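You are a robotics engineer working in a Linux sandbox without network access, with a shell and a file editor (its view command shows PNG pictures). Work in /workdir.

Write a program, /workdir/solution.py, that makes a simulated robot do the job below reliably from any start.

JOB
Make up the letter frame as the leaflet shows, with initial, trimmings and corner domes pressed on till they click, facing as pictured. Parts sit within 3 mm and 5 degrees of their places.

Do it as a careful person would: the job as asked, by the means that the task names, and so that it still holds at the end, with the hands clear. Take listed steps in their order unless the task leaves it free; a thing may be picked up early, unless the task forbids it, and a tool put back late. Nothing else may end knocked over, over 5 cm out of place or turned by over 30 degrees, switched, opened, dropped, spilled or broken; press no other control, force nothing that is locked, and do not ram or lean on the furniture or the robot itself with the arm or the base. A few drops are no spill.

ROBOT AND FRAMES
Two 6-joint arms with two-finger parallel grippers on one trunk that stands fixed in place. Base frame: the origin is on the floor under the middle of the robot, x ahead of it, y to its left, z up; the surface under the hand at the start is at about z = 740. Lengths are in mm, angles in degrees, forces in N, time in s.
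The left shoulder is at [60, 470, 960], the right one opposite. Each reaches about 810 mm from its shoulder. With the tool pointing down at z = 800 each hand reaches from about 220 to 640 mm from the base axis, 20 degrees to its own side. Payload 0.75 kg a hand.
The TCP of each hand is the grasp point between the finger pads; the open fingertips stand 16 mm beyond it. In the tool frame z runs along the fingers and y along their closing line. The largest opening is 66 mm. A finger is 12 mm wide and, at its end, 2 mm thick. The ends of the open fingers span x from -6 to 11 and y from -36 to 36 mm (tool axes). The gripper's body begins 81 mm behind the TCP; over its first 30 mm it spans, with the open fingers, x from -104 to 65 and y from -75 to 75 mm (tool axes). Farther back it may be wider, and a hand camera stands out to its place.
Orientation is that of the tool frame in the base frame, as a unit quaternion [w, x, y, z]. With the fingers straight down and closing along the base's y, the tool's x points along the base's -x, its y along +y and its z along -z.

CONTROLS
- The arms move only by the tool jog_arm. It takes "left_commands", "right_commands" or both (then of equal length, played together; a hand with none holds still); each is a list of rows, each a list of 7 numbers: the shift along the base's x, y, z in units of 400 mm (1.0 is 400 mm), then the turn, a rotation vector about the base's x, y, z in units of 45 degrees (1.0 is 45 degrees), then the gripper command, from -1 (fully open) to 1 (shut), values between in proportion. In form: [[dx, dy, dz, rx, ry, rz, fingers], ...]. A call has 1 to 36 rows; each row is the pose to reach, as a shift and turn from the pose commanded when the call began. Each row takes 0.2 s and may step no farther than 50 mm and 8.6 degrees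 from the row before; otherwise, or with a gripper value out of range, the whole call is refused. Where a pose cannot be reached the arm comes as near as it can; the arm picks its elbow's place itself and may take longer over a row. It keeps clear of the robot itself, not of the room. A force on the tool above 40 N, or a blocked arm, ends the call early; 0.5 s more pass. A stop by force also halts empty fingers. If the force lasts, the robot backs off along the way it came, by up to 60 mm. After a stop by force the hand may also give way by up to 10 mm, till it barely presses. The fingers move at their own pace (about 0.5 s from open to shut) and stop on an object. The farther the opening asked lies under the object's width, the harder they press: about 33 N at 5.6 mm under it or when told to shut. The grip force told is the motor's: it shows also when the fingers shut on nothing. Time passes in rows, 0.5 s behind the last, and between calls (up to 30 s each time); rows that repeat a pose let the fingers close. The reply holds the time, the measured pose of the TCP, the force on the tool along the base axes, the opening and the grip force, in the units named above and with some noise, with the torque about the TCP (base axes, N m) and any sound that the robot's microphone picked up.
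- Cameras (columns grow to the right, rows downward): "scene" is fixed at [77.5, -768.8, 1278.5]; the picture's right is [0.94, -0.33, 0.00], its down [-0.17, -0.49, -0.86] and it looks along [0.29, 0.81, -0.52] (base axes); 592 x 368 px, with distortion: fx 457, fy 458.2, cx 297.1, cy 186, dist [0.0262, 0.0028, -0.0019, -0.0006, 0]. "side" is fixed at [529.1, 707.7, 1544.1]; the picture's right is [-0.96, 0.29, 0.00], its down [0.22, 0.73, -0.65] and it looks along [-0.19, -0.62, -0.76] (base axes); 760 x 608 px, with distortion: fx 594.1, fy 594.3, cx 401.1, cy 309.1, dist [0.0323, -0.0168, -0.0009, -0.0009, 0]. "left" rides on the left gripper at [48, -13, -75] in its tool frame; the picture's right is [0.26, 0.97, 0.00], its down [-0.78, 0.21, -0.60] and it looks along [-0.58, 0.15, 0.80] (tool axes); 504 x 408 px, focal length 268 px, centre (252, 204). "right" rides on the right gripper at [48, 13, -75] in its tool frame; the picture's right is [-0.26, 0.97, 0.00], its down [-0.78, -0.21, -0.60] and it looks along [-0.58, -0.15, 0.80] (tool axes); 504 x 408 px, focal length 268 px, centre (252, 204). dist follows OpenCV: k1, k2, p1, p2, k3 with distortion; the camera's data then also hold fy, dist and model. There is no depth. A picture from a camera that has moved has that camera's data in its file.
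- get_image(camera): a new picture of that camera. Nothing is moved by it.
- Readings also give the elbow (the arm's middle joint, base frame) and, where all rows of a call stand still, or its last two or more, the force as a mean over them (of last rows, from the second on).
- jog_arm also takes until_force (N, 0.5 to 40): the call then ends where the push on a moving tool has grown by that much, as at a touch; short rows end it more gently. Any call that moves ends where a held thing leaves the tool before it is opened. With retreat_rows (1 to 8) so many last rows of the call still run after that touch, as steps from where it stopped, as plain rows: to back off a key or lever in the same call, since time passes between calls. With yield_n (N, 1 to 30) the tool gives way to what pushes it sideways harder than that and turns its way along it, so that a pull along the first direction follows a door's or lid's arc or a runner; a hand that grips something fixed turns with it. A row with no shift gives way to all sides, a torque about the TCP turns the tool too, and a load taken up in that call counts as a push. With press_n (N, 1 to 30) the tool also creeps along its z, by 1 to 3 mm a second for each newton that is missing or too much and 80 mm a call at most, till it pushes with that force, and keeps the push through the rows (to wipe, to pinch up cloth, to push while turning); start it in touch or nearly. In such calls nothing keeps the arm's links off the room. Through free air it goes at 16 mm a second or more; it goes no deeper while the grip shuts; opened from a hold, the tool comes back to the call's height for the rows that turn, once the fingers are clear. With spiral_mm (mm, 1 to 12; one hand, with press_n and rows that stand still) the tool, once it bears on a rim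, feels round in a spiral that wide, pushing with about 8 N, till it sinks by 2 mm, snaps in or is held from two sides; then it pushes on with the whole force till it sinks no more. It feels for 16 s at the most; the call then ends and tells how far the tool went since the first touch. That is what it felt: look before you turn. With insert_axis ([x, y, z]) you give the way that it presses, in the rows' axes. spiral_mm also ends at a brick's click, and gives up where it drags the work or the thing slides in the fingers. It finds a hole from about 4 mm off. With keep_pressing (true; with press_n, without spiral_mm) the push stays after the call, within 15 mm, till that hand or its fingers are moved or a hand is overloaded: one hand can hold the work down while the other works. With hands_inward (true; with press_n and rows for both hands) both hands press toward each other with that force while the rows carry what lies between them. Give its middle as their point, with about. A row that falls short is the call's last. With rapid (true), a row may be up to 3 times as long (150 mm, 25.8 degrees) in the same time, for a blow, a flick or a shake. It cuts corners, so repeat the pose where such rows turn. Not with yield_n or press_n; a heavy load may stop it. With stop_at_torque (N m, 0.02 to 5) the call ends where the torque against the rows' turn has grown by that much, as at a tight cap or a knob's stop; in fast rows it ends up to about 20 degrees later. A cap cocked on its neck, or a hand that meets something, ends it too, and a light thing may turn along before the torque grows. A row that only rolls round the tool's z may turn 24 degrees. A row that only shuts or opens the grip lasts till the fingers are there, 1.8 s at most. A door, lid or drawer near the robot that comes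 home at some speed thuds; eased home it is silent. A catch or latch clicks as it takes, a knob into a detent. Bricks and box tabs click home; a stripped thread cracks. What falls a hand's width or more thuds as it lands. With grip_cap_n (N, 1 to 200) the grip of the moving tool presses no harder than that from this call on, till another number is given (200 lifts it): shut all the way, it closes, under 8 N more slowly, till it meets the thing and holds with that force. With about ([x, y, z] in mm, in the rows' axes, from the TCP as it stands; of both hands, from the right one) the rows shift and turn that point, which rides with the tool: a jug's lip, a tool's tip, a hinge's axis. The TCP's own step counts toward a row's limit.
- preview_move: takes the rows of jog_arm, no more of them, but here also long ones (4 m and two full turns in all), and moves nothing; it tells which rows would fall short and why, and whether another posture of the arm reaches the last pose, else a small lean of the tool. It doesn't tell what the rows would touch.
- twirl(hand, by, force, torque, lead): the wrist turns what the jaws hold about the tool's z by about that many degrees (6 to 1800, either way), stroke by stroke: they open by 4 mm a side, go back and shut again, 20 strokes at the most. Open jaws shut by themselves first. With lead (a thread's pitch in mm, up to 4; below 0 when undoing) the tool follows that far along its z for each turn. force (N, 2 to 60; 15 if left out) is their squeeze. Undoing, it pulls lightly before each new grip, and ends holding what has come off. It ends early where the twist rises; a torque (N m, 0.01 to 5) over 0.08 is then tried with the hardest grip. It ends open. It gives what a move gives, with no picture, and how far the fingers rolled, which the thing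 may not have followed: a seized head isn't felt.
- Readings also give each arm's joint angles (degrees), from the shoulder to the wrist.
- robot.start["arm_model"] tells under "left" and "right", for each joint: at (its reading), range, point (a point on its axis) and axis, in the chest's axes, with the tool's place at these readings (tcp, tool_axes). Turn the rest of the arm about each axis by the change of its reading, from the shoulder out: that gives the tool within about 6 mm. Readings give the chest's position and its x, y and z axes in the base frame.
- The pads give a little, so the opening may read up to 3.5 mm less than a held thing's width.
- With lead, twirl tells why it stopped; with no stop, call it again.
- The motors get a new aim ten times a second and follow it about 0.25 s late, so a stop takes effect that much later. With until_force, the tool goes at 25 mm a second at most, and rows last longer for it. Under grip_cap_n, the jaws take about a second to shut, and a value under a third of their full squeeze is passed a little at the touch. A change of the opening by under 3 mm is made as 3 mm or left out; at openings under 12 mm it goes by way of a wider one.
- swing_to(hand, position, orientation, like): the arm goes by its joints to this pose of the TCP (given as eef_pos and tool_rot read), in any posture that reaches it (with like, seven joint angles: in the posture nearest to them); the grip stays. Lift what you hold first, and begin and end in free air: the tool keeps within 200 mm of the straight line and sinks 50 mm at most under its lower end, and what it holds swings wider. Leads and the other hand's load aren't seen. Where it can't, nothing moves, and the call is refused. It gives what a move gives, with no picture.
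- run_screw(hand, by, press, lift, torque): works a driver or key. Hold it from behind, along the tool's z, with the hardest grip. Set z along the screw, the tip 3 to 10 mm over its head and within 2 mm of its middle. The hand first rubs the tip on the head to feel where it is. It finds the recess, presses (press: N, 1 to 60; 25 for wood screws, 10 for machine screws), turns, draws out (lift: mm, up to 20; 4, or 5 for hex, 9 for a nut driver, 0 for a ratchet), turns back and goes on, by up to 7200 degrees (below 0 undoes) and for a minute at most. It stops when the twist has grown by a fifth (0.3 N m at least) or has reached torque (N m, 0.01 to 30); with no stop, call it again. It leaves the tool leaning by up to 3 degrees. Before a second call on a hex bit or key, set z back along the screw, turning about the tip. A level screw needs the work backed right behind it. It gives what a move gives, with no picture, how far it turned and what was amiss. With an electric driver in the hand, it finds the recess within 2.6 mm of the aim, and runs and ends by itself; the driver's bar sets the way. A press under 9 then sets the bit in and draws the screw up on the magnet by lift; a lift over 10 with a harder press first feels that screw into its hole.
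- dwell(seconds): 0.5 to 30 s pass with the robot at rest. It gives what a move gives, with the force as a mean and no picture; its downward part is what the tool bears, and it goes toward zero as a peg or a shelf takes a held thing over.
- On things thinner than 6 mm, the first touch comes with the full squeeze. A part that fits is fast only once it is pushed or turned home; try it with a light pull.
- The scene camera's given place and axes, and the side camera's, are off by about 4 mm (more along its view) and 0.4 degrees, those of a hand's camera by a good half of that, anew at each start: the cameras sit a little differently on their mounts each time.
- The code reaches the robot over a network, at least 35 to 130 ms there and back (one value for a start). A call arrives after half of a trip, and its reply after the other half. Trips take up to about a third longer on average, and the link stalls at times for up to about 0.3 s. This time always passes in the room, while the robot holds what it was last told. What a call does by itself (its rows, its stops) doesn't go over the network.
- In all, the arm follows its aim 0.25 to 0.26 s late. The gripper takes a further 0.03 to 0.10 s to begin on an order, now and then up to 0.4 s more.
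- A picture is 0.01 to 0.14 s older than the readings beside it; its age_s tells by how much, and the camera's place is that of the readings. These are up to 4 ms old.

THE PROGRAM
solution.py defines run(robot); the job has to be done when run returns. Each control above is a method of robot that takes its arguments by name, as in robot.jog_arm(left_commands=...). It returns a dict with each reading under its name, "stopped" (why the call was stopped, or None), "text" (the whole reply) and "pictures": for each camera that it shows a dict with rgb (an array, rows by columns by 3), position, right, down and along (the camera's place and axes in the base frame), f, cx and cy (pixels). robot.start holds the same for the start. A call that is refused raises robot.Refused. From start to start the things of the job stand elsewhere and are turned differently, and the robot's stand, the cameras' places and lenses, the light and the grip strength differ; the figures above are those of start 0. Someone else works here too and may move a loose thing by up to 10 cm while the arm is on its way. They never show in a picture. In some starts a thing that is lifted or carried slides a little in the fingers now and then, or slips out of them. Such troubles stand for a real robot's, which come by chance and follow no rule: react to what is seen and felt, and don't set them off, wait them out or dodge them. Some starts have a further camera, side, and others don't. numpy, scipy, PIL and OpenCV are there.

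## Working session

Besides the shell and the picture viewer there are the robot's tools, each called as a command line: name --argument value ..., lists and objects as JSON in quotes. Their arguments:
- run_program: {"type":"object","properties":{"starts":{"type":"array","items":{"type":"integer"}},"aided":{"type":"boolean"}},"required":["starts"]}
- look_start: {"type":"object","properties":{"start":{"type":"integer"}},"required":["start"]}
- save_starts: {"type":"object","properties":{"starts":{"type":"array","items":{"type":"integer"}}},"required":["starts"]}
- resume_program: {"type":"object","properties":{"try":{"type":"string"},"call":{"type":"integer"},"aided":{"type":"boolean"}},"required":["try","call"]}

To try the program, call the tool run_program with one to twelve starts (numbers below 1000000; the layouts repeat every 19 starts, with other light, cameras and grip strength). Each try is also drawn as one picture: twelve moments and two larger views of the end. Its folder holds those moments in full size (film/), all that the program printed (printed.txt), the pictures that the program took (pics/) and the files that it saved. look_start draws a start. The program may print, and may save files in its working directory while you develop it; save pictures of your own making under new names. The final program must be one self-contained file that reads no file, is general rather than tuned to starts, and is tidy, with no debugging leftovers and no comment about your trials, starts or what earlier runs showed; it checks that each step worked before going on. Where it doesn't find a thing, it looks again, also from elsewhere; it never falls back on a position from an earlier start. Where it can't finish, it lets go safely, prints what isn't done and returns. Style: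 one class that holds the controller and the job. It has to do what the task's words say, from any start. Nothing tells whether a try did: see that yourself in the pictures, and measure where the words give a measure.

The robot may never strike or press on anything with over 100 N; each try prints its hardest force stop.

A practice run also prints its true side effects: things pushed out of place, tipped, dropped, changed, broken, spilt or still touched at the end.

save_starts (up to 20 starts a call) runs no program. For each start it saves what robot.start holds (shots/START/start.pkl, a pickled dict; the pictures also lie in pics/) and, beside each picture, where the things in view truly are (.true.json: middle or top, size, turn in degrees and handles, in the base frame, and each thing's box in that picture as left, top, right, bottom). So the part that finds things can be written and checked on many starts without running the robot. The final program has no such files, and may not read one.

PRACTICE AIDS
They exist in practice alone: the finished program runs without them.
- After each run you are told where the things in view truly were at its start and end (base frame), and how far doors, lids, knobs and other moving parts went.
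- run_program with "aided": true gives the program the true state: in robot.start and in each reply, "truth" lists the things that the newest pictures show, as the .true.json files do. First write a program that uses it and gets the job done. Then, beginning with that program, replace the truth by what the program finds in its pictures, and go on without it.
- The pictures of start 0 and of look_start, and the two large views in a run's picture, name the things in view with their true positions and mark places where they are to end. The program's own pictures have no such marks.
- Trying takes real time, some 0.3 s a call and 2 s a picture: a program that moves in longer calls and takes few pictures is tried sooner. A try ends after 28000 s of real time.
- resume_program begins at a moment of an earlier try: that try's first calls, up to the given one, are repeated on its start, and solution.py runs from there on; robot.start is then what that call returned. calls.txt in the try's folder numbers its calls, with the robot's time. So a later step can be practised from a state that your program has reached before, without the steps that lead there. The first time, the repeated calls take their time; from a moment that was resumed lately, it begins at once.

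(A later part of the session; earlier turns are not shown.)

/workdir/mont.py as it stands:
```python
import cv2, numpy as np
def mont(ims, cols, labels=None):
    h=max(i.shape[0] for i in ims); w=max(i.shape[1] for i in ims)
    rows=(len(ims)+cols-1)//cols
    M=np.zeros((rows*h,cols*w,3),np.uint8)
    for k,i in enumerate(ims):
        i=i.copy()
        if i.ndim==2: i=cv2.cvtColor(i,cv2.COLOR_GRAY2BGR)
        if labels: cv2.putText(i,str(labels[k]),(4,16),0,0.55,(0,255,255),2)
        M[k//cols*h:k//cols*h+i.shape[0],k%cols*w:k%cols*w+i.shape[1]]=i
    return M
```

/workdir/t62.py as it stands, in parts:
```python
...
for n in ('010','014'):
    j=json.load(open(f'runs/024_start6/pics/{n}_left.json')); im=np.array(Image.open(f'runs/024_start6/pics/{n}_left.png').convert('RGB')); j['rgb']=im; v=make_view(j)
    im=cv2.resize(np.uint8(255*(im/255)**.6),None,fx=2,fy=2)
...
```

run_program --starts '[380,381,382,383,384,385,386,387,388,389,390,391]'

```text
start 380: the program ran to its end; ended at 2468 s after 1581 calls; force stops 0; side effects: none; picture: runs/046_start380/film.png
truly, at the start (base frame, mm): long moulding middle [425.0, 239.0, 746.0], turned 1.0 degrees; short moulding middle [294.0, 308.0, 746.0], turned 7.0 degrees; long moulding middle [326.0, 381.0, 746.0], turned 168.0 degrees; short moulding middle [455.0, 456.0, 746.0], turned -8.0 degrees; mount card middle [265.0, 158.0, 752.0], turned -4.0 degrees; dotted initial middle [283.0, -49.0, 746.0], turned -108.0 degrees; corner dome middle [299.0, -162.0, 751.0], turned -97.0 degrees; corner dome middle [278.0, -334.0, 751.0], turned -97.0 degrees; corner dome middle [351.0, -227.0, 751.0], turned -97.0 degrees; corner dome middle [404.0, -291.0, 751.0], turned -97.0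 degrees; large rose middle [411.0, -234.0, 755.0], turned -97.0 degrees; large rose middle [285.0, -277.0, 755.0], turned -27.0 degrees; small rose middle [358.0, -169.0, 753.0], turned -67.0 degrees; small rose middle [456.0, -356.0, 753.0], turned 43.0 degrees; medium rose middle [337.0, -342.0, 754.0], turned -87.0 degrees; leaf sprig middle [484.0, -191.0, 753.0], turned -47.0 degrees
truly, at the end (base frame, mm): long moulding middle [517.0, 70.0, 754.0], turned 90.0 degrees; short moulding middle [438.0, 175.0, 754.0], turned 0.0 degrees; long moulding middle [359.0, 71.0, 754.0], turned -90.0 degrees; short moulding middle [438.0, -34.0, 754.0], turned 180.0 degrees; mount card middle [456.0, 70.0, 750.0], turned -91.0 degrees; dotted initial middle [456.0, 70.0, 758.0], turned -90.0 degrees; corner dome middle [517.0, 174.0, 767.0], turned -6.0 degrees; corner dome middle [359.0, -34.0, 767.0], turned 165.0 degrees; corner dome middle [517.0, -34.0, 767.0], turned 164.0 degrees; corner dome middle [359.0, 174.0, 767.0], turned -124.0 degrees; large rose middle [481.0, 3.0, 759.0], turned -90.0 degrees; large rose middle [395.0, 137.0, 759.0], turned -89.0 degrees; small rose middle [446.0, 20.0, 757.0], turned -90.0 degrees; small rose middle [434.0, 122.0, 757.0], turned -90.0 degrees; medium rose middle [419.0, -4.0, 758.0], turned -89.0 degrees; leaf sprig middle [388.0, 2.0, 757.0], turned -90.0 degrees
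The frame is made up.

start 381: the program ran to its end; ended at 2624 s after 1760 calls; force stops 0; side effects: none; picture: runs/046_start381/film.png
truly, at the start (base frame, mm): long moulding middle [507.0, 230.0, 746.0], turned -179.0 degrees; short moulding middle [419.0, 453.0, 746.0], turned 2.0 degrees; long moulding middle [415.0, 285.0, 746.0], turned 5.0 degrees; short moulding middle [516.0, 385.0, 746.0], turned 7.0 degrees; mount card middle [317.0, 170.0, 752.0], turned -16.0 degrees; dotted initial middle [284.0, -64.0, 746.0], turned 5.0 degrees; corner dome middle [382.0, -154.0, 751.0], turned -79.0 degrees; corner dome middle [413.0, -325.0, 751.0], turned -79.0 degrees; corner dome middle [451.0, -200.0, 751.0], turned -79.0 degrees; corner dome middle [521.0, -247.0, 751.0], turned -79.0 degrees; large rose middle [510.0, -190.0, 755.0], turned -79.0 degrees; large rose middle [403.0, -268.0, 755.0], turned -9.0 degrees; small rose middle [441.0, -143.0, 753.0], turned -49.0 degrees; small rose middle [590.0, -293.0, 753.0], turned 61.0 degrees; medium rose middle [472.0, -315.0, 754.0], turned -69.0 degrees; leaf sprig middle [567.0, -126.0, 753.0], turned -29.0 degrees
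truly, at the end (base frame, mm): long moulding middle [567.0, 71.0, 754.0], turned 90.0 degrees; short moulding middle [489.0, -33.0, 754.0], turned 180.0 degrees; long moulding middle [409.0, 71.0, 754.0], turned -90.0 degrees; short moulding middle [488.0, 174.0, 754.0], turned 0.0 degrees; mount card middle [506.0, 71.0, 750.0], turned -90.0 degrees; dotted initial middle [506.0, 70.0, 758.0], turned -90.0 degrees; corner dome middle [567.0, 175.0, 767.0], turned 9.0 degrees; corner dome middle [409.0, -33.0, 767.0], turned -162.0 degrees; corner dome middle [567.0, -33.0, 767.0], turned -161.0 degrees; corner dome middle [409.0, 175.0, 767.0], turned 101.0 degrees; large rose middle [531.0, 4.0, 759.0], turned -89.0 degrees; large rose middle [445.0, 138.0, 759.0], turned -90.0 degrees; small rose middle [496.0, 21.0, 757.0], turned -91.0 degrees; small rose middle [484.0, 123.0, 757.0], turned -90.0 degrees; medium rose middle [469.0, -3.0, 758.0], turned -90.0 degrees; leaf sprig middle [439.0, 2.0, 757.0], turned -89.0 degrees
The frame is made up.

start 382: the program ran to its end; ended at 2550 s after 1730 calls; force stops 0; side effects: none; picture: runs/046_start382/film.png
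truly, at the start (base frame, mm): long moulding middle [493.0, 406.0, 746.0], turned 8.0 degrees; short moulding middle [312.0, 166.0, 746.0], turned -90.0 degrees; long moulding middle [457.0, 470.0, 746.0], turned 179.0 degrees; short moulding middle [539.0, 278.0, 746.0], turned 140.0 degrees; mount card middle [377.0, 102.0, 752.0], turned -8.0 degrees; dotted initial middle [351.0, -5.0, 746.0], turned -67.0 degrees; corner dome middle [394.0, -172.0, 751.0], turned -95.0 degrees; corner dome middle [378.0, -345.0, 751.0], turned -95.0 degrees; corner dome middle [449.0, -235.0, 751.0], turned -95.0 degrees; corner dome middle [503.0, -299.0, 751.0], turned -95.0 degrees; large rose middle [508.0, -241.0, 755.0], turned -95.0 degrees; large rose middle [383.0, -287.0, 755.0], turned -25.0 degrees; small rose middle [454.0, -178.0, 753.0], turned -65.0 degrees; small rose middle [557.0, -362.0, 753.0], turned 45.0 degrees; medium rose middle [437.0, -351.0, 754.0], turned -85.0 degrees; leaf sprig middle [580.0, -196.0, 753.0], turned -45.0 degrees
truly, at the end (base frame, mm): long moulding middle [617.0, 70.0, 754.0], turned -90.0 degrees; short moulding middle [538.0, -34.0, 754.0], turned 180.0 degrees; long moulding middle [459.0, 70.0, 754.0], turned -90.0 degrees; short moulding middle [538.0, 174.0, 754.0], turned -180.0 degrees; mount card middle [556.0, 70.0, 750.0], turned -90.0 degrees; dotted initial middle [556.0, 69.0, 758.0], turned -90.0 degrees; corner dome middle [617.0, 174.0, 767.0], turned 138.0 degrees; corner dome middle [459.0, -34.0, 767.0], turned 55.0 degrees; corner dome middle [617.0, -34.0, 767.0], turned 178.0 degrees; corner dome middle [459.0, 174.0, 767.0], turned 81.0 degrees; large rose middle [581.0, 3.0, 759.0], turned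 -91.0 degrees; large rose middle [495.0, 137.0, 759.0], turned -90.0 degrees; small rose middle [546.0, 20.0, 757.0], turned -92.0 degrees; small rose middle [534.0, 122.0, 757.0], turned -91.0 degrees; medium rose middle [519.0, -4.0, 758.0], turned -89.0 degrees; leaf sprig middle [488.0, 1.0, 757.0], turned -90.0 degrees
The frame is made up.

start 383: the program ran to its end; ended at 2317 s after 1103 calls; force stops 0; side effects: none; picture: runs/046_start383/film.png
truly, at the start (base frame, mm): long moulding middle [349.0, 239.0, 746.0], turned 171.0 degrees; short moulding middle [436.0, 297.0, 746.0], turned 1.0 degrees; long moulding middle [375.0, 361.0, 746.0], turned 1.0 degrees; short moulding middle [316.0, 425.0, 746.0], turned -5.0 degrees; mount card middle [253.0, 106.0, 752.0], turned -28.0 degrees; dotted initial middle [241.0, -18.0, 746.0], turned 146.0 degrees; corner dome middle [287.0, -124.0, 751.0], turned -89.0 degrees; corner dome middle [291.0, -298.0, 751.0], turned -89.0 degrees; corner dome middle [348.0, -181.0, 751.0], turned -89.0 degrees; corner dome middle [409.0, -237.0, 751.0], turned -89.0 degrees; large rose middle [408.0, -179.0, 755.0], turned -89.0 degrees; large rose middle [289.0, -240.0, 755.0], turned -19.0 degrees; small rose middle [347.0, -123.0, 753.0], turned -59.0 degrees; small rose middle [471.0, -294.0, 753.0], turned 51.0 degrees; medium rose middle [351.0, -297.0, 754.0], turned -79.0 degrees; leaf sprig middle [474.0, -126.0, 753.0], turned -39.0 degrees
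truly, at the end (base frame, mm): long moulding middle [349.0, 239.0, 746.0], turned 171.0 degrees; short moulding middle [436.0, 297.0, 746.0], turned 1.0 degrees; long moulding middle [375.0, 361.0, 746.0], turned 1.0 degrees; short moulding middle [316.0, 425.0, 746.0], turned -5.0 degrees; mount card middle [456.0, 70.0, 750.0], turned -90.0 degrees; dotted initial middle [456.0, 70.0, 758.0], turned -90.0 degrees; corner dome middle [287.0, -124.0, 751.0], turned -89.0 degrees; corner dome middle [291.0, -298.0, 751.0], turned -89.0 degrees; corner dome middle [348.0, -181.0, 751.0], turned -89.0 degrees; corner dome middle [409.0, -237.0, 751.0], turned -89.0 degrees; large rose middle [481.0, 4.0, 759.0], turned -89.0 degrees; large rose middle [289.0, -240.0, 755.0], turned -19.0 degrees; small rose middle [442.0, 18.0, 760.0], turned -84.0 degrees; small rose middle [471.0, -294.0, 753.0], turned 51.0 degrees; medium rose middle [434.0, -285.0, 754.0], turned -80.0 degrees; leaf sprig middle [474.0, -126.0, 753.0], turned -39.0 degrees
Stopped: the small rose would not go on
Not done: large rose, small rose, medium rose, small rose, butterfly, leaf sprig, long moulding, long moulding, short moulding, short moulding, corner dome, corner dome, corner dome, corner dome

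start 384: the program ran to its end; ended at 2132 s after 1103 calls; force stops 0; side effects: none; picture: runs/046_start384/film.png
truly, at the start (base frame, mm): long moulding middle [472.0, 252.0, 746.0], turned 6.0 degrees; short moulding middle [514.0, 314.0, 746.0], turned -1.0 degrees; long moulding middle [406.0, 362.0, 746.0], turned 5.0 degrees; short moulding middle [660.0, 416.0, 746.0], turned 163.0 degrees; mount card middle [358.0, 123.0, 752.0], turned -25.0 degrees; dotted initial middle [356.0, -26.0, 746.0], turned -117.0 degrees; corner dome middle [358.0, -184.0, 751.0], turned -76.0 degrees; corner dome middle [402.0, -352.0, 751.0], turned -76.0 degrees; corner dome middle [431.0, -225.0, 751.0], turned -76.0 degrees; corner dome middle [504.0, -266.0, 751.0], turned -76.0 degrees; large rose middle [489.0, -210.0, 755.0], turned -76.0 degrees; large rose middle [387.0, -296.0, 755.0], turned -6.0 degrees; small rose middle [417.0, -169.0, 753.0], turned -46.0 degrees; small rose middle [576.0, -307.0, 753.0], turned 64.0 degrees; medium rose middle [460.0, -337.0, 754.0], turned -66.0 degrees; leaf sprig middle [541.0, -143.0, 753.0], turned -26.0 degrees
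truly, at the end (base frame, mm): long moulding middle [472.0, 252.0, 746.0], turned 6.0 degrees; short moulding middle [514.0, 314.0, 746.0], turned -1.0 degrees; long moulding middle [406.0, 362.0, 746.0], turned 5.0 degrees; short moulding middle [660.0, 416.0, 746.0], turned 163.0 degrees; mount card middle [557.0, 70.0, 750.0], turned -90.0 degrees; dotted initial middle [557.0, 70.0, 758.0], turned -90.0 degrees; corner dome middle [358.0, -184.0, 751.0], turned -76.0 degrees; corner dome middle [402.0, -352.0, 751.0], turned -76.0 degrees; corner dome middle [431.0, -225.0, 751.0], turned -76.0 degrees; corner dome middle [504.0, -266.0, 751.0], turned -76.0 degrees; large rose middle [582.0, 4.0, 759.0], turned -89.0 degrees; large rose middle [387.0, -296.0, 755.0], turned -6.0 degrees; small rose middle [547.0, 21.0, 757.0], turned -91.0 degrees; small rose middle [576.0, -307.0, 753.0], turned 64.0 degrees; medium rose middle [509.0, -6.0, 759.0], turned -74.0 degrees; leaf sprig middle [542.0, -143.0, 753.0], turned -26.0 degrees
Stopped: the medium rose would not go on
Not done: small rose, medium rose, large rose, butterfly, leaf sprig, long moulding, long moulding, short moulding, short moulding, corner dome, corner dome, corner dome, corner dome

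start 385: the program ran to its end; ended at 2632 s after 1789 calls; force stops 0; side effects: none; picture: runs/046_start385/film.png
truly, at the start (base frame, mm): long moulding middle [564.0, 100.0, 746.0], turned 0.0 degrees; short moulding middle [456.0, 152.0, 746.0], turned -4.0 degrees; long moulding middle [492.0, 214.0, 746.0], turned -4.0 degrees; short moulding middle [670.0, 285.0, 746.0], turned 165.0 degrees; mount card middle [360.0, 10.0, 752.0], turned -17.0 degrees; dotted initial middle [334.0, -106.0, 746.0], turned 108.0 degrees; corner dome middle [397.0, -355.0, 751.0], turned -71.0 degrees; corner dome middle [454.0, -520.0, 751.0], turned -71.0 degrees; corner dome middle [473.0, -391.0, 751.0], turned -71.0 degrees; corner dome middle [548.0, -426.0, 751.0], turned -71.0 degrees; large rose middle [530.0, -371.0, 755.0], turned -71.0 degrees; large rose middle [435.0, -465.0, 755.0], turned -1.0 degrees; small rose middle [454.0, -336.0, 753.0], turned -41.0 degrees; small rose middle [624.0, -462.0, 753.0], turned 69.0 degrees; medium rose middle [510.0, -501.0, 754.0], turned -61.0 degrees; leaf sprig middle [577.0, -300.0, 753.0], turned -21.0 degrees
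truly, at the end (base frame, mm): long moulding middle [618.0, -80.0, 754.0], turned -90.0 degrees; short moulding middle [538.0, 25.0, 754.0], turned 0.0 degrees; long moulding middle [459.0, -80.0, 754.0], turned -90.0 degrees; short moulding middle [538.0, -184.0, 754.0], turned 0.0 degrees; mount card middle [557.0, -79.0, 750.0], turned -90.0 degrees; dotted initial middle [557.0, -80.0, 758.0], turned -90.0 degrees; corner dome middle [460.0, 24.0, 767.0], turned -154.0 degrees; corner dome middle [459.0, -184.0, 767.0], turned -157.0 degrees; corner dome middle [618.0, 24.0, 767.0], turned 173.0 degrees; corner dome middle [617.0, -184.0, 767.0], turned -162.0 degrees; large rose middle [581.0, -147.0, 759.0], turned -90.0 degrees; large rose middle [496.0, -13.0, 759.0], turned -90.0 degrees; small rose middle [546.0, -130.0, 757.0], turned -90.0 degrees; small rose middle [535.0, -28.0, 757.0], turned -91.0 degrees; medium rose middle [519.0, -154.0, 758.0], turned -90.0 degrees; leaf sprig middle [489.0, -148.0, 757.0], turned -89.0 degrees
The frame is made up.

start 386: the program ran to its end; ended at 2949 s after 1902 calls; force stops 0; side effects: none; picture: runs/046_start386/film.png
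truly, at the start (base frame, mm): long moulding middle [378.0, 240.0, 746.0], turned -8.0 degrees; short moulding middle [325.0, 302.0, 746.0], turned 0.0 degrees; long moulding middle [370.0, 368.0, 746.0], turned 0.0 degrees; short moulding middle [370.0, 451.0, 746.0], turned -171.0 degrees; mount card middle [240.0, 144.0, 752.0], turned 9.0 degrees; dotted initial middle [247.0, -26.0, 746.0], turned 167.0 degrees; corner dome middle [355.0, -166.0, 751.0], turned -87.0 degrees; corner dome middle [365.0, -340.0, 751.0], turned -87.0 degrees; corner dome middle [418.0, -220.0, 751.0], turned -87.0 degrees; corner dome middle [481.0, -275.0, 751.0], turned -87.0 degrees; large rose middle [478.0, -217.0, 755.0], turned -87.0 degrees; large rose middle [362.0, -282.0, 755.0], turned -17.0 degrees; small rose middle [414.0, -163.0, 753.0], turned -57.0 degrees; small rose middle [545.0, -329.0, 753.0], turned 53.0 degrees; medium rose middle [425.0, -336.0, 754.0], turned -77.0 degrees; leaf sprig middle [542.0, -161.0, 753.0], turned -37.0 degrees
truly, at the end (base frame, mm): long moulding middle [517.0, 70.0, 754.0], turned 90.0 degrees; short moulding middle [437.0, 174.0, 754.0], turned 0.0 degrees; long moulding middle [359.0, 70.0, 754.0], turned -90.0 degrees; short moulding middle [438.0, -34.0, 754.0], turned 0.0 degrees; mount card middle [456.0, 70.0, 750.0], turned -89.0 degrees; dotted initial middle [456.0, 69.0, 758.0], turned -89.0 degrees; corner dome middle [516.0, 174.0, 767.0], turned 133.0 degrees; corner dome middle [359.0, -34.0, 767.0], turned -176.0 degrees; corner dome middle [517.0, -34.0, 767.0], turned 179.0 degrees; corner dome middle [358.0, 174.0, 767.0], turned 56.0 degrees; large rose middle [481.0, 3.0, 759.0], turned -90.0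 degrees; large rose middle [394.0, 137.0, 759.0], turned -90.0 degrees; small rose middle [434.0, 122.0, 757.0], turned -90.0 degrees; medium rose middle [419.0, -4.0, 758.0], turned -90.0 degrees; leaf sprig middle [388.0, 1.0, 757.0], turned -90.0 degrees; paper butterfly middle [478.0, 132.0, 756.0], turned -90.0 degrees
the right arm was stopped: stopped in row 6 (right hand): the held thing left the tool; the commanded pose is now the measured one
the left arm was stopped: stopped in row 5 (left hand): the held thing left the tool; the commanded pose is now the measured one
The frame is made up.

start 387: the program ran to its end; ended at 2659 s after 1788 calls; force stops 0; side effects: none; picture: runs/046_start387/film.png
truly, at the start (base frame, mm): long moulding middle [487.0, 263.0, 746.0], turned -3.0 degrees; short moulding middle [443.0, 308.0, 746.0], turned 1.0 degrees; long moulding middle [427.0, 371.0, 746.0], turned -12.0 degrees; short moulding middle [411.0, 447.0, 746.0], turned 9.0 degrees; mount card middle [311.0, 135.0, 752.0], turned -20.0 degrees; dotted initial middle [320.0, 5.0, 746.0], turned 151.0 degrees; corner dome middle [377.0, -172.0, 751.0], turned -96.0 degrees; corner dome middle [357.0, -345.0, 751.0], turned -96.0 degrees; corner dome middle [430.0, -236.0, 751.0], turned -96.0 degrees; corner dome middle [483.0, -301.0, 751.0], turned -96.0 degrees; large rose middle [489.0, -243.0, 755.0], turned -96.0 degrees; large rose middle [364.0, -287.0, 755.0], turned -26.0 degrees; small rose middle [436.0, -179.0, 753.0], turned -66.0 degrees; small rose middle [536.0, -365.0, 753.0], turned 44.0 degrees; medium rose middle [417.0, -352.0, 754.0], turned -86.0 degrees; leaf sprig middle [562.0, -199.0, 753.0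], turned -46.0 degrees
truly, at the end (base frame, mm): long moulding middle [567.0, 70.0, 754.0], turned -90.0 degrees; short moulding middle [488.0, 174.0, 754.0], turned 0.0 degrees; long moulding middle [408.0, 70.0, 754.0], turned 90.0 degrees; short moulding middle [488.0, -34.0, 754.0], turned -180.0 degrees; mount card middle [506.0, 70.0, 750.0], turned -89.0 degrees; dotted initial middle [506.0, 70.0, 758.0], turned -90.0 degrees; corner dome middle [567.0, 174.0, 767.0], turned -2.0 degrees; corner dome middle [409.0, -34.0, 767.0], turned -6.0 degrees; corner dome middle [567.0, -34.0, 767.0], turned 176.0 degrees; corner dome middle [409.0, 174.0, 767.0], turned 62.0 degrees; large rose middle [531.0, 3.0, 759.0], turned -90.0 degrees; large rose middle [445.0, 137.0, 759.0], turned -90.0 degrees; small rose middle [496.0, 20.0, 757.0], turned -90.0 degrees; small rose middle [484.0, 122.0, 757.0], turned -91.0 degrees; medium rose middle [469.0, -4.0, 758.0], turned -90.0 degrees; leaf sprig middle [438.0, 1.0, 757.0], turned -90.0 degrees
The frame is made up.

start 388: the program ran to its end; ended at 2737 s after 1733 calls; force stops 0; side effects: none; picture: runs/046_start388/film.png
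truly, at the start (base frame, mm): long moulding middle [412.0, 212.0, 746.0], turned -3.0 degrees; short moulding middle [382.0, 422.0, 746.0], turned 9.0 degrees; long moulding middle [430.0, 299.0, 746.0], turned 8.0 degrees; short moulding middle [525.0, 363.0, 746.0], turned -4.0 degrees; mount card middle [335.0, 121.0, 752.0], turned 7.0 degrees; dotted initial middle [305.0, -103.0, 746.0], turned 19.0 degrees; corner dome middle [299.0, -212.0, 751.0], turned -90.0 degrees; corner dome middle [300.0, -386.0, 751.0], turned -90.0 degrees; corner dome middle [359.0, -269.0, 751.0], turned -90.0 degrees; corner dome middle [420.0, -327.0, 751.0], turned -90.0 degrees; large rose middle [419.0, -269.0, 755.0], turned -90.0 degrees; large rose middle [300.0, -328.0, 755.0], turned -20.0 degrees; small rose middle [359.0, -211.0, 753.0], turned -60.0 degrees; small rose middle [480.0, -384.0, 753.0], turned 50.0 degrees; medium rose middle [360.0, -385.0, 754.0], turned -80.0 degrees; leaf sprig middle [486.0, -216.0, 753.0], turned -40.0 degrees
truly, at the end (base frame, mm): long moulding middle [567.0, 20.0, 754.0], turned -90.0 degrees; long moulding middle [409.0, 20.0, 754.0], turned -90.0 degrees; short moulding middle [488.0, 125.0, 754.0], turned 180.0 degrees; mount card middle [506.0, 21.0, 750.0], turned -91.0 degrees; dotted initial middle [506.0, 20.0, 758.0], turned -90.0 degrees; corner dome middle [567.0, 124.0, 767.0], turned 105.0 degrees; corner dome middle [409.0, -84.0, 767.0], turned -179.0 degrees; corner dome middle [567.0, -84.0, 767.0], turned 173.0 degrees; corner dome middle [409.0, 124.0, 767.0], turned -127.0 degrees; large rose middle [531.0, -47.0, 759.0], turned -89.0 degrees; large rose middle [445.0, 87.0, 759.0], turned -90.0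 degrees; small rose middle [496.0, -30.0, 757.0], turned -90.0 degrees; small rose middle [484.0, 72.0, 757.0], turned -90.0 degrees; medium rose middle [469.0, -54.0, 758.0], turned -91.0 degrees; leaf sprig middle [438.0, -48.0, 757.0], turned -90.0 degrees; paper butterfly middle [529.0, 82.0, 756.0], turned -90.0 degrees
The frame is made up.

start 389: the program ran to its end; ended at 2649 s after 1779 calls; force stops 0; side effects: none; picture: runs/046_start389/film.png
truly, at the start (base frame, mm): long moulding middle [411.0, 250.0, 746.0], turned 1.0 degrees; short moulding middle [473.0, 297.0, 746.0], turned -2.0 degrees; long moulding middle [425.0, 364.0, 746.0], turned -1.0 degrees; short moulding middle [381.0, 422.0, 746.0], turned -170.0 degrees; mount card middle [320.0, 88.0, 752.0], turned -6.0 degrees; dotted initial middle [291.0, -14.0, 746.0], turned 11.0 degrees; corner dome middle [339.0, -147.0, 751.0], turned -101.0 degrees; corner dome middle [306.0, -317.0, 751.0], turned -101.0 degrees; corner dome middle [387.0, -215.0, 751.0], turned -101.0 degrees; corner dome middle [435.0, -283.0, 751.0], turned -101.0 degrees; large rose middle [446.0, -226.0, 755.0], turned -101.0 degrees; large rose middle [317.0, -261.0, 755.0], turned -31.0 degrees; small rose middle [398.0, -158.0, 753.0], turned -71.0 degrees; small rose middle [483.0, -351.0, 753.0], turned 39.0 degrees; medium rose middle [365.0, -329.0, 754.0], turned -91.0 degrees; leaf sprig middle [522.0, -188.0, 753.0], turned -51.0 degrees
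truly, at the end (base frame, mm): long moulding middle [568.0, 71.0, 754.0], turned 90.0 degrees; short moulding middle [488.0, 175.0, 754.0], turned 0.0 degrees; long moulding middle [409.0, 71.0, 754.0], turned 90.0 degrees; short moulding middle [489.0, -33.0, 754.0], turned 180.0 degrees; mount card middle [507.0, 71.0, 750.0], turned -89.0 degrees; dotted initial middle [506.0, 70.0, 758.0], turned -90.0 degrees; corner dome middle [567.0, 174.0, 767.0], turned -103.0 degrees; corner dome middle [409.0, -33.0, 767.0], turned 169.0 degrees; corner dome middle [567.0, -34.0, 767.0], turned 173.0 degrees; corner dome middle [409.0, 175.0, 767.0], turned 74.0 degrees; large rose middle [531.0, 4.0, 759.0], turned -88.0 degrees; large rose middle [445.0, 138.0, 759.0], turned -90.0 degrees; small rose middle [496.0, 21.0, 757.0], turned -90.0 degrees; small rose middle [484.0, 123.0, 757.0], turned -90.0 degrees; medium rose middle [469.0, -3.0, 758.0], turned -90.0 degrees; leaf sprig middle [438.0, 2.0, 757.0], turned -90.0 degrees
The frame is made up.

start 390: the program ran to its end; ended at 2501 s after 1711 calls; force stops 0; side effects: none; picture: runs/046_start390/film.png
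truly, at the start (base frame, mm): long moulding middle [427.0, 462.0, 746.0], turned -176.0 degrees; short moulding middle [573.0, 257.0, 746.0], turned 159.0 degrees; long moulding middle [449.0, 373.0, 746.0], turned -1.0 degrees; short moulding middle [443.0, 414.0, 746.0], turned -1.0 degrees; mount card middle [313.0, 105.0, 752.0], turned -10.0 degrees; dotted initial middle [280.0, -68.0, 746.0], turned 179.0 degrees; corner dome middle [358.0, -175.0, 751.0], turned -93.0 degrees; corner dome middle [349.0, -349.0, 751.0], turned -93.0 degrees; corner dome middle [415.0, -236.0, 751.0], turned -93.0 degrees; corner dome middle [472.0, -297.0, 751.0], turned -93.0 degrees; large rose middle [475.0, -239.0, 755.0], turned -93.0 degrees; large rose middle [352.0, -291.0, 755.0], turned -23.0 degrees; small rose middle [417.0, -178.0, 753.0], turned -63.0 degrees; small rose middle [529.0, -358.0, 753.0], turned 47.0 degrees; medium rose middle [409.0, -352.0, 754.0], turned -83.0 degrees; leaf sprig middle [544.0, -191.0, 753.0], turned -43.0 degrees
truly, at the end (base frame, mm): long moulding middle [409.0, 70.0, 754.0], turned 90.0 degrees; short moulding middle [488.0, 174.0, 754.0], turned -180.0 degrees; long moulding middle [567.0, 71.0, 754.0], turned 90.0 degrees; short moulding middle [488.0, -33.0, 754.0], turned -180.0 degrees; mount card middle [506.0, 70.0, 750.0], turned -90.0 degrees; dotted initial middle [506.0, 70.0, 758.0], turned -90.0 degrees; corner dome middle [567.0, 174.0, 767.0], turned -121.0 degrees; corner dome middle [409.0, -34.0, 767.0], turned 8.0 degrees; corner dome middle [567.0, -34.0, 767.0], turned 174.0 degrees; corner dome middle [409.0, 174.0, 767.0], turned 94.0 degrees; large rose middle [531.0, 3.0, 759.0], turned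 -92.0 degrees; large rose middle [445.0, 137.0, 759.0], turned -90.0 degrees; small rose middle [496.0, 20.0, 757.0], turned -92.0 degrees; small rose middle [484.0, 122.0, 757.0], turned -91.0 degrees; medium rose middle [469.0, -4.0, 758.0], turned -90.0 degrees; leaf sprig middle [438.0, 2.0, 757.0], turned -90.0 degrees
The frame is made up.

start 391: the program ran to its end; ended at 3072 s after 2073 calls; force stops 0; side effects: none; picture: runs/046_start391/film.png
truly, at the start (base frame, mm): long moulding middle [591.0, 177.0, 746.0], turned -6.0 degrees; short moulding middle [477.0, 236.0, 746.0], turned -1.0 degrees; long moulding middle [551.0, 315.0, 746.0], turned -5.0 degrees; short moulding middle [576.0, 395.0, 746.0], turned -5.0 degrees; mount card middle [430.0, 58.0, 752.0], turned 6.0 degrees; dotted initial middle [420.0, -83.0, 746.0], turned -45.0 degrees; corner dome middle [479.0, -221.0, 751.0], turned -87.0 degrees; corner dome middle [487.0, -395.0, 751.0], turned -87.0 degrees; corner dome middle [542.0, -276.0, 751.0], turned -87.0 degrees; corner dome middle [604.0, -332.0, 751.0], turned -87.0 degrees; large rose middle [602.0, -274.0, 755.0], turned -87.0 degrees; large rose middle [484.0, -337.0, 755.0], turned -17.0 degrees; small rose middle [539.0, -218.0, 753.0], turned -57.0 degrees; small rose middle [667.0, -387.0, 753.0], turned 53.0 degrees; medium rose middle [547.0, -392.0, 754.0], turned -77.0 degrees; leaf sprig middle [667.0, -219.0, 753.0], turned -37.0 degrees
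truly, at the end (base frame, mm): long moulding middle [667.0, 20.0, 754.0], turned -90.0 degrees; short moulding middle [588.0, 123.0, 754.0], turned 0.0 degrees; long moulding middle [509.0, 19.0, 754.0], turned -90.0 degrees; short moulding middle [588.0, -84.0, 754.0], turned -180.0 degrees; mount card middle [607.0, 20.0, 750.0], turned -89.0 degrees; dotted initial middle [606.0, 19.0, 758.0], turned -90.0 degrees; corner dome middle [667.0, 124.0, 767.0], turned 71.0 degrees; corner dome middle [509.0, -84.0, 767.0], turned 27.0 degrees; corner dome middle [667.0, -84.0, 767.0], turned -121.0 degrees; corner dome middle [509.0, 124.0, 767.0], turned -124.0 degrees; large rose middle [631.0, -47.0, 759.0], turned -89.0 degrees; large rose middle [545.0, 87.0, 759.0], turned -90.0 degrees; small rose middle [596.0, -30.0, 757.0], turned -91.0 degrees; small rose middle [584.0, 72.0, 757.0], turned -90.0 degrees; medium rose middle [569.0, -54.0, 758.0], turned -90.0 degrees; leaf sprig middle [537.0, -49.0, 757.0], turned -93.0 degrees
The frame is made up.
```

```bash
cd /workdir; cmp solution.py final_v10.py && echo same; for r in 383 384; do d=runs/046_start$r; ls $d/pics | grep png | wc -l; ls $d/pics | grep png | sed 's/_left.png/L/;s/_right.png/R/' | sort -n | awk -F'[LR]' '$1>520' | tr '\n' ' '; echo; done; cat runs/046_start383/pics/$(ls runs/046_start383/pics | grep json | tail -1) | head -c 700
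```

```text
same
250
522R 525R 529R 539R 541R 544R 546R 551R 561R 574R 597R 600R 603R 618R 620R 623R 625R 631R 644R 663R 666R 669R 685R 687R 690R 692R 696R 706R 723R 728R 732R 736R 740R 745R 749L 752L 755L 758L 762R 765R 768R 771R 776R 780R 784R 788L 791L 794L 797L 802L 805L 809R 812R 816R 820R 824R 829L 832L 835L 838L 841L 845R 848R 851R 855R 860R 864R 868L 871L 874L 877L 881R 884R 887R 890R 895R 899R 903R 907L 910L 913L 916L 920L 923L 928R 931R 935R 939R 943R 947L 950L 953L 956L 959L 964R 967R 970R 974R 978R 982R 986L 989L 992L 995L 1000R 1003R 1006R 1009R 1013R 1017R 1021R 1025L 1028L 1031L 1034L 1039L 1043L 1047R 1051R 1055R 1059R 1063R 1067L 1070L 1073L 1076L 1079L 1084R 1087R 1090R 1094R 1098R 1102R 1106L 1109L 1112L 1115L 1119R 1122R 1125R 1129R 1133R 1137R 1141R 1145L 1148L 1151L 1154L 1158L 1161L 1165R 1168R 
249
530R 551R 554R 557R 561R 575R 577R 580R 582R 588R 603R 618R 621R 626R 637R 639R 642R 644R 648R 659R 674R 677R 680R 697R 699R 702R 704R 708R 719R 733R 738R 741R 744R 747R 751R 755R 759L 763L 766L 769L 773R 777R 780R 783R 787R 790R 794R 798L 801L 805L 808L 812R 815R 818R 821R 825R 828R 832R 837L 840L 843L 846L 849L 853L 857R 860R 863R 866R 870R 874R 879L 882L 885L 888L 892R 895R 898R 901R 906R 910R 914R 918L 921L 924L 927L 931R 935R 938R 941R 945R 948R 952R 956L 959L 962L 965L 968L 971L 976R 979R 982R 985R 989R 993L 996L 999L 1002L 1006R 1010R 1013R 1016R 1020R 1023R 1027R 1031L 1034L 1037L 1040L 1044R 1047R 1050R 1054R 1058R 1061R 1065R 1069L 1072L 1075L 1078L 1081L 1085L 1089R 1092R 1096R 1099R 1103R 1107L 1110L 1113L 1116L 1120R 1123R 1126R 1129R 1132R 1135R 1140R 1144L 1147L 1150L 1153L 1157R 1160R 1163R 1166R 
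{"position": [402.2, 164.5, 1039.4], "right": [0.5332, 0.8437, 0.0636], "down": [0.7383, -0.5007, 0.4519], "along": [0.413, -0.1939, -0.8899], "f": 267.5, "cx": 252.0, "cy": 204.0, "age_s": 0.021}
```

View /workdir/runs/046_start383/film.png

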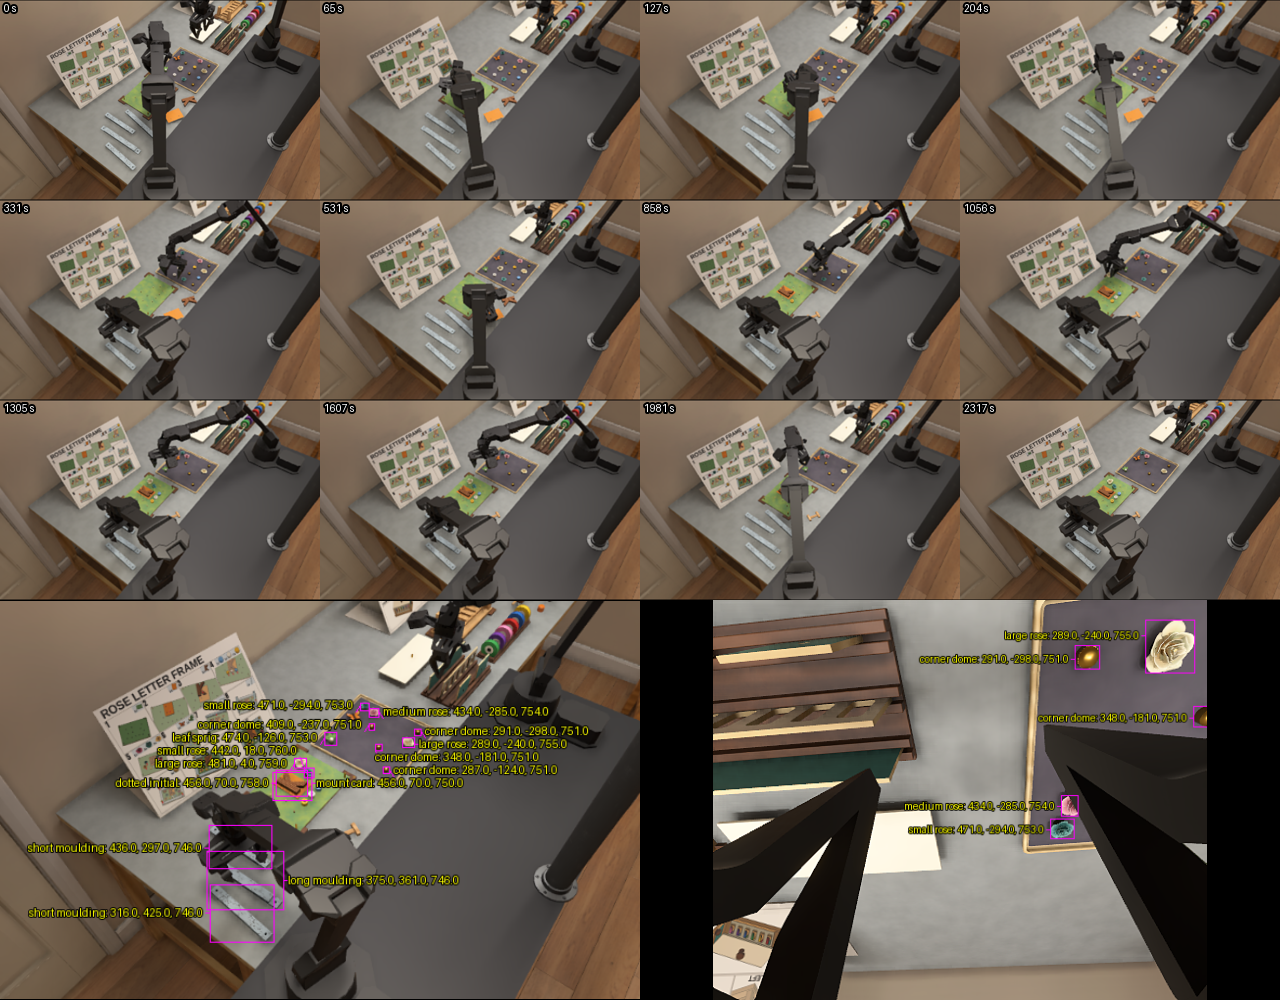

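```bash
cd /workdir; cat > t130.py <<'EOF'
import sys,cv2,glob,numpy as np
from mont import *
EOF
cat > t130.py <<'EOF'
import sys,cv2,glob,numpy as np
d=glob.glob(f'runs/{sys.argv[1]}')[0]; ims=[]
for n in sys.argv[2:]:
    f=glob.glob(f'{d}/pics/{int(n):03d}_*.png')[0]; im=cv2.imread(f); cv2.putText(im,f.split('/')[-1],(3,14),0,.5,(0,255,255),1); ims.append(im)
while len(ims)%3: ims.append(0*ims[0])
cv2.imwrite('v.png',np.vstack([np.hstack(ims[i:i+3]) for i in range(0,len(ims),3)]))
EOF
python3 t130.py 046_start383 690 692 696 706 723 728 732 736 740; cp v.png v1.png; python3 t130.py 046_start384 702 704 708 719 733 738 741 744 747
```

```text
(no output)
```

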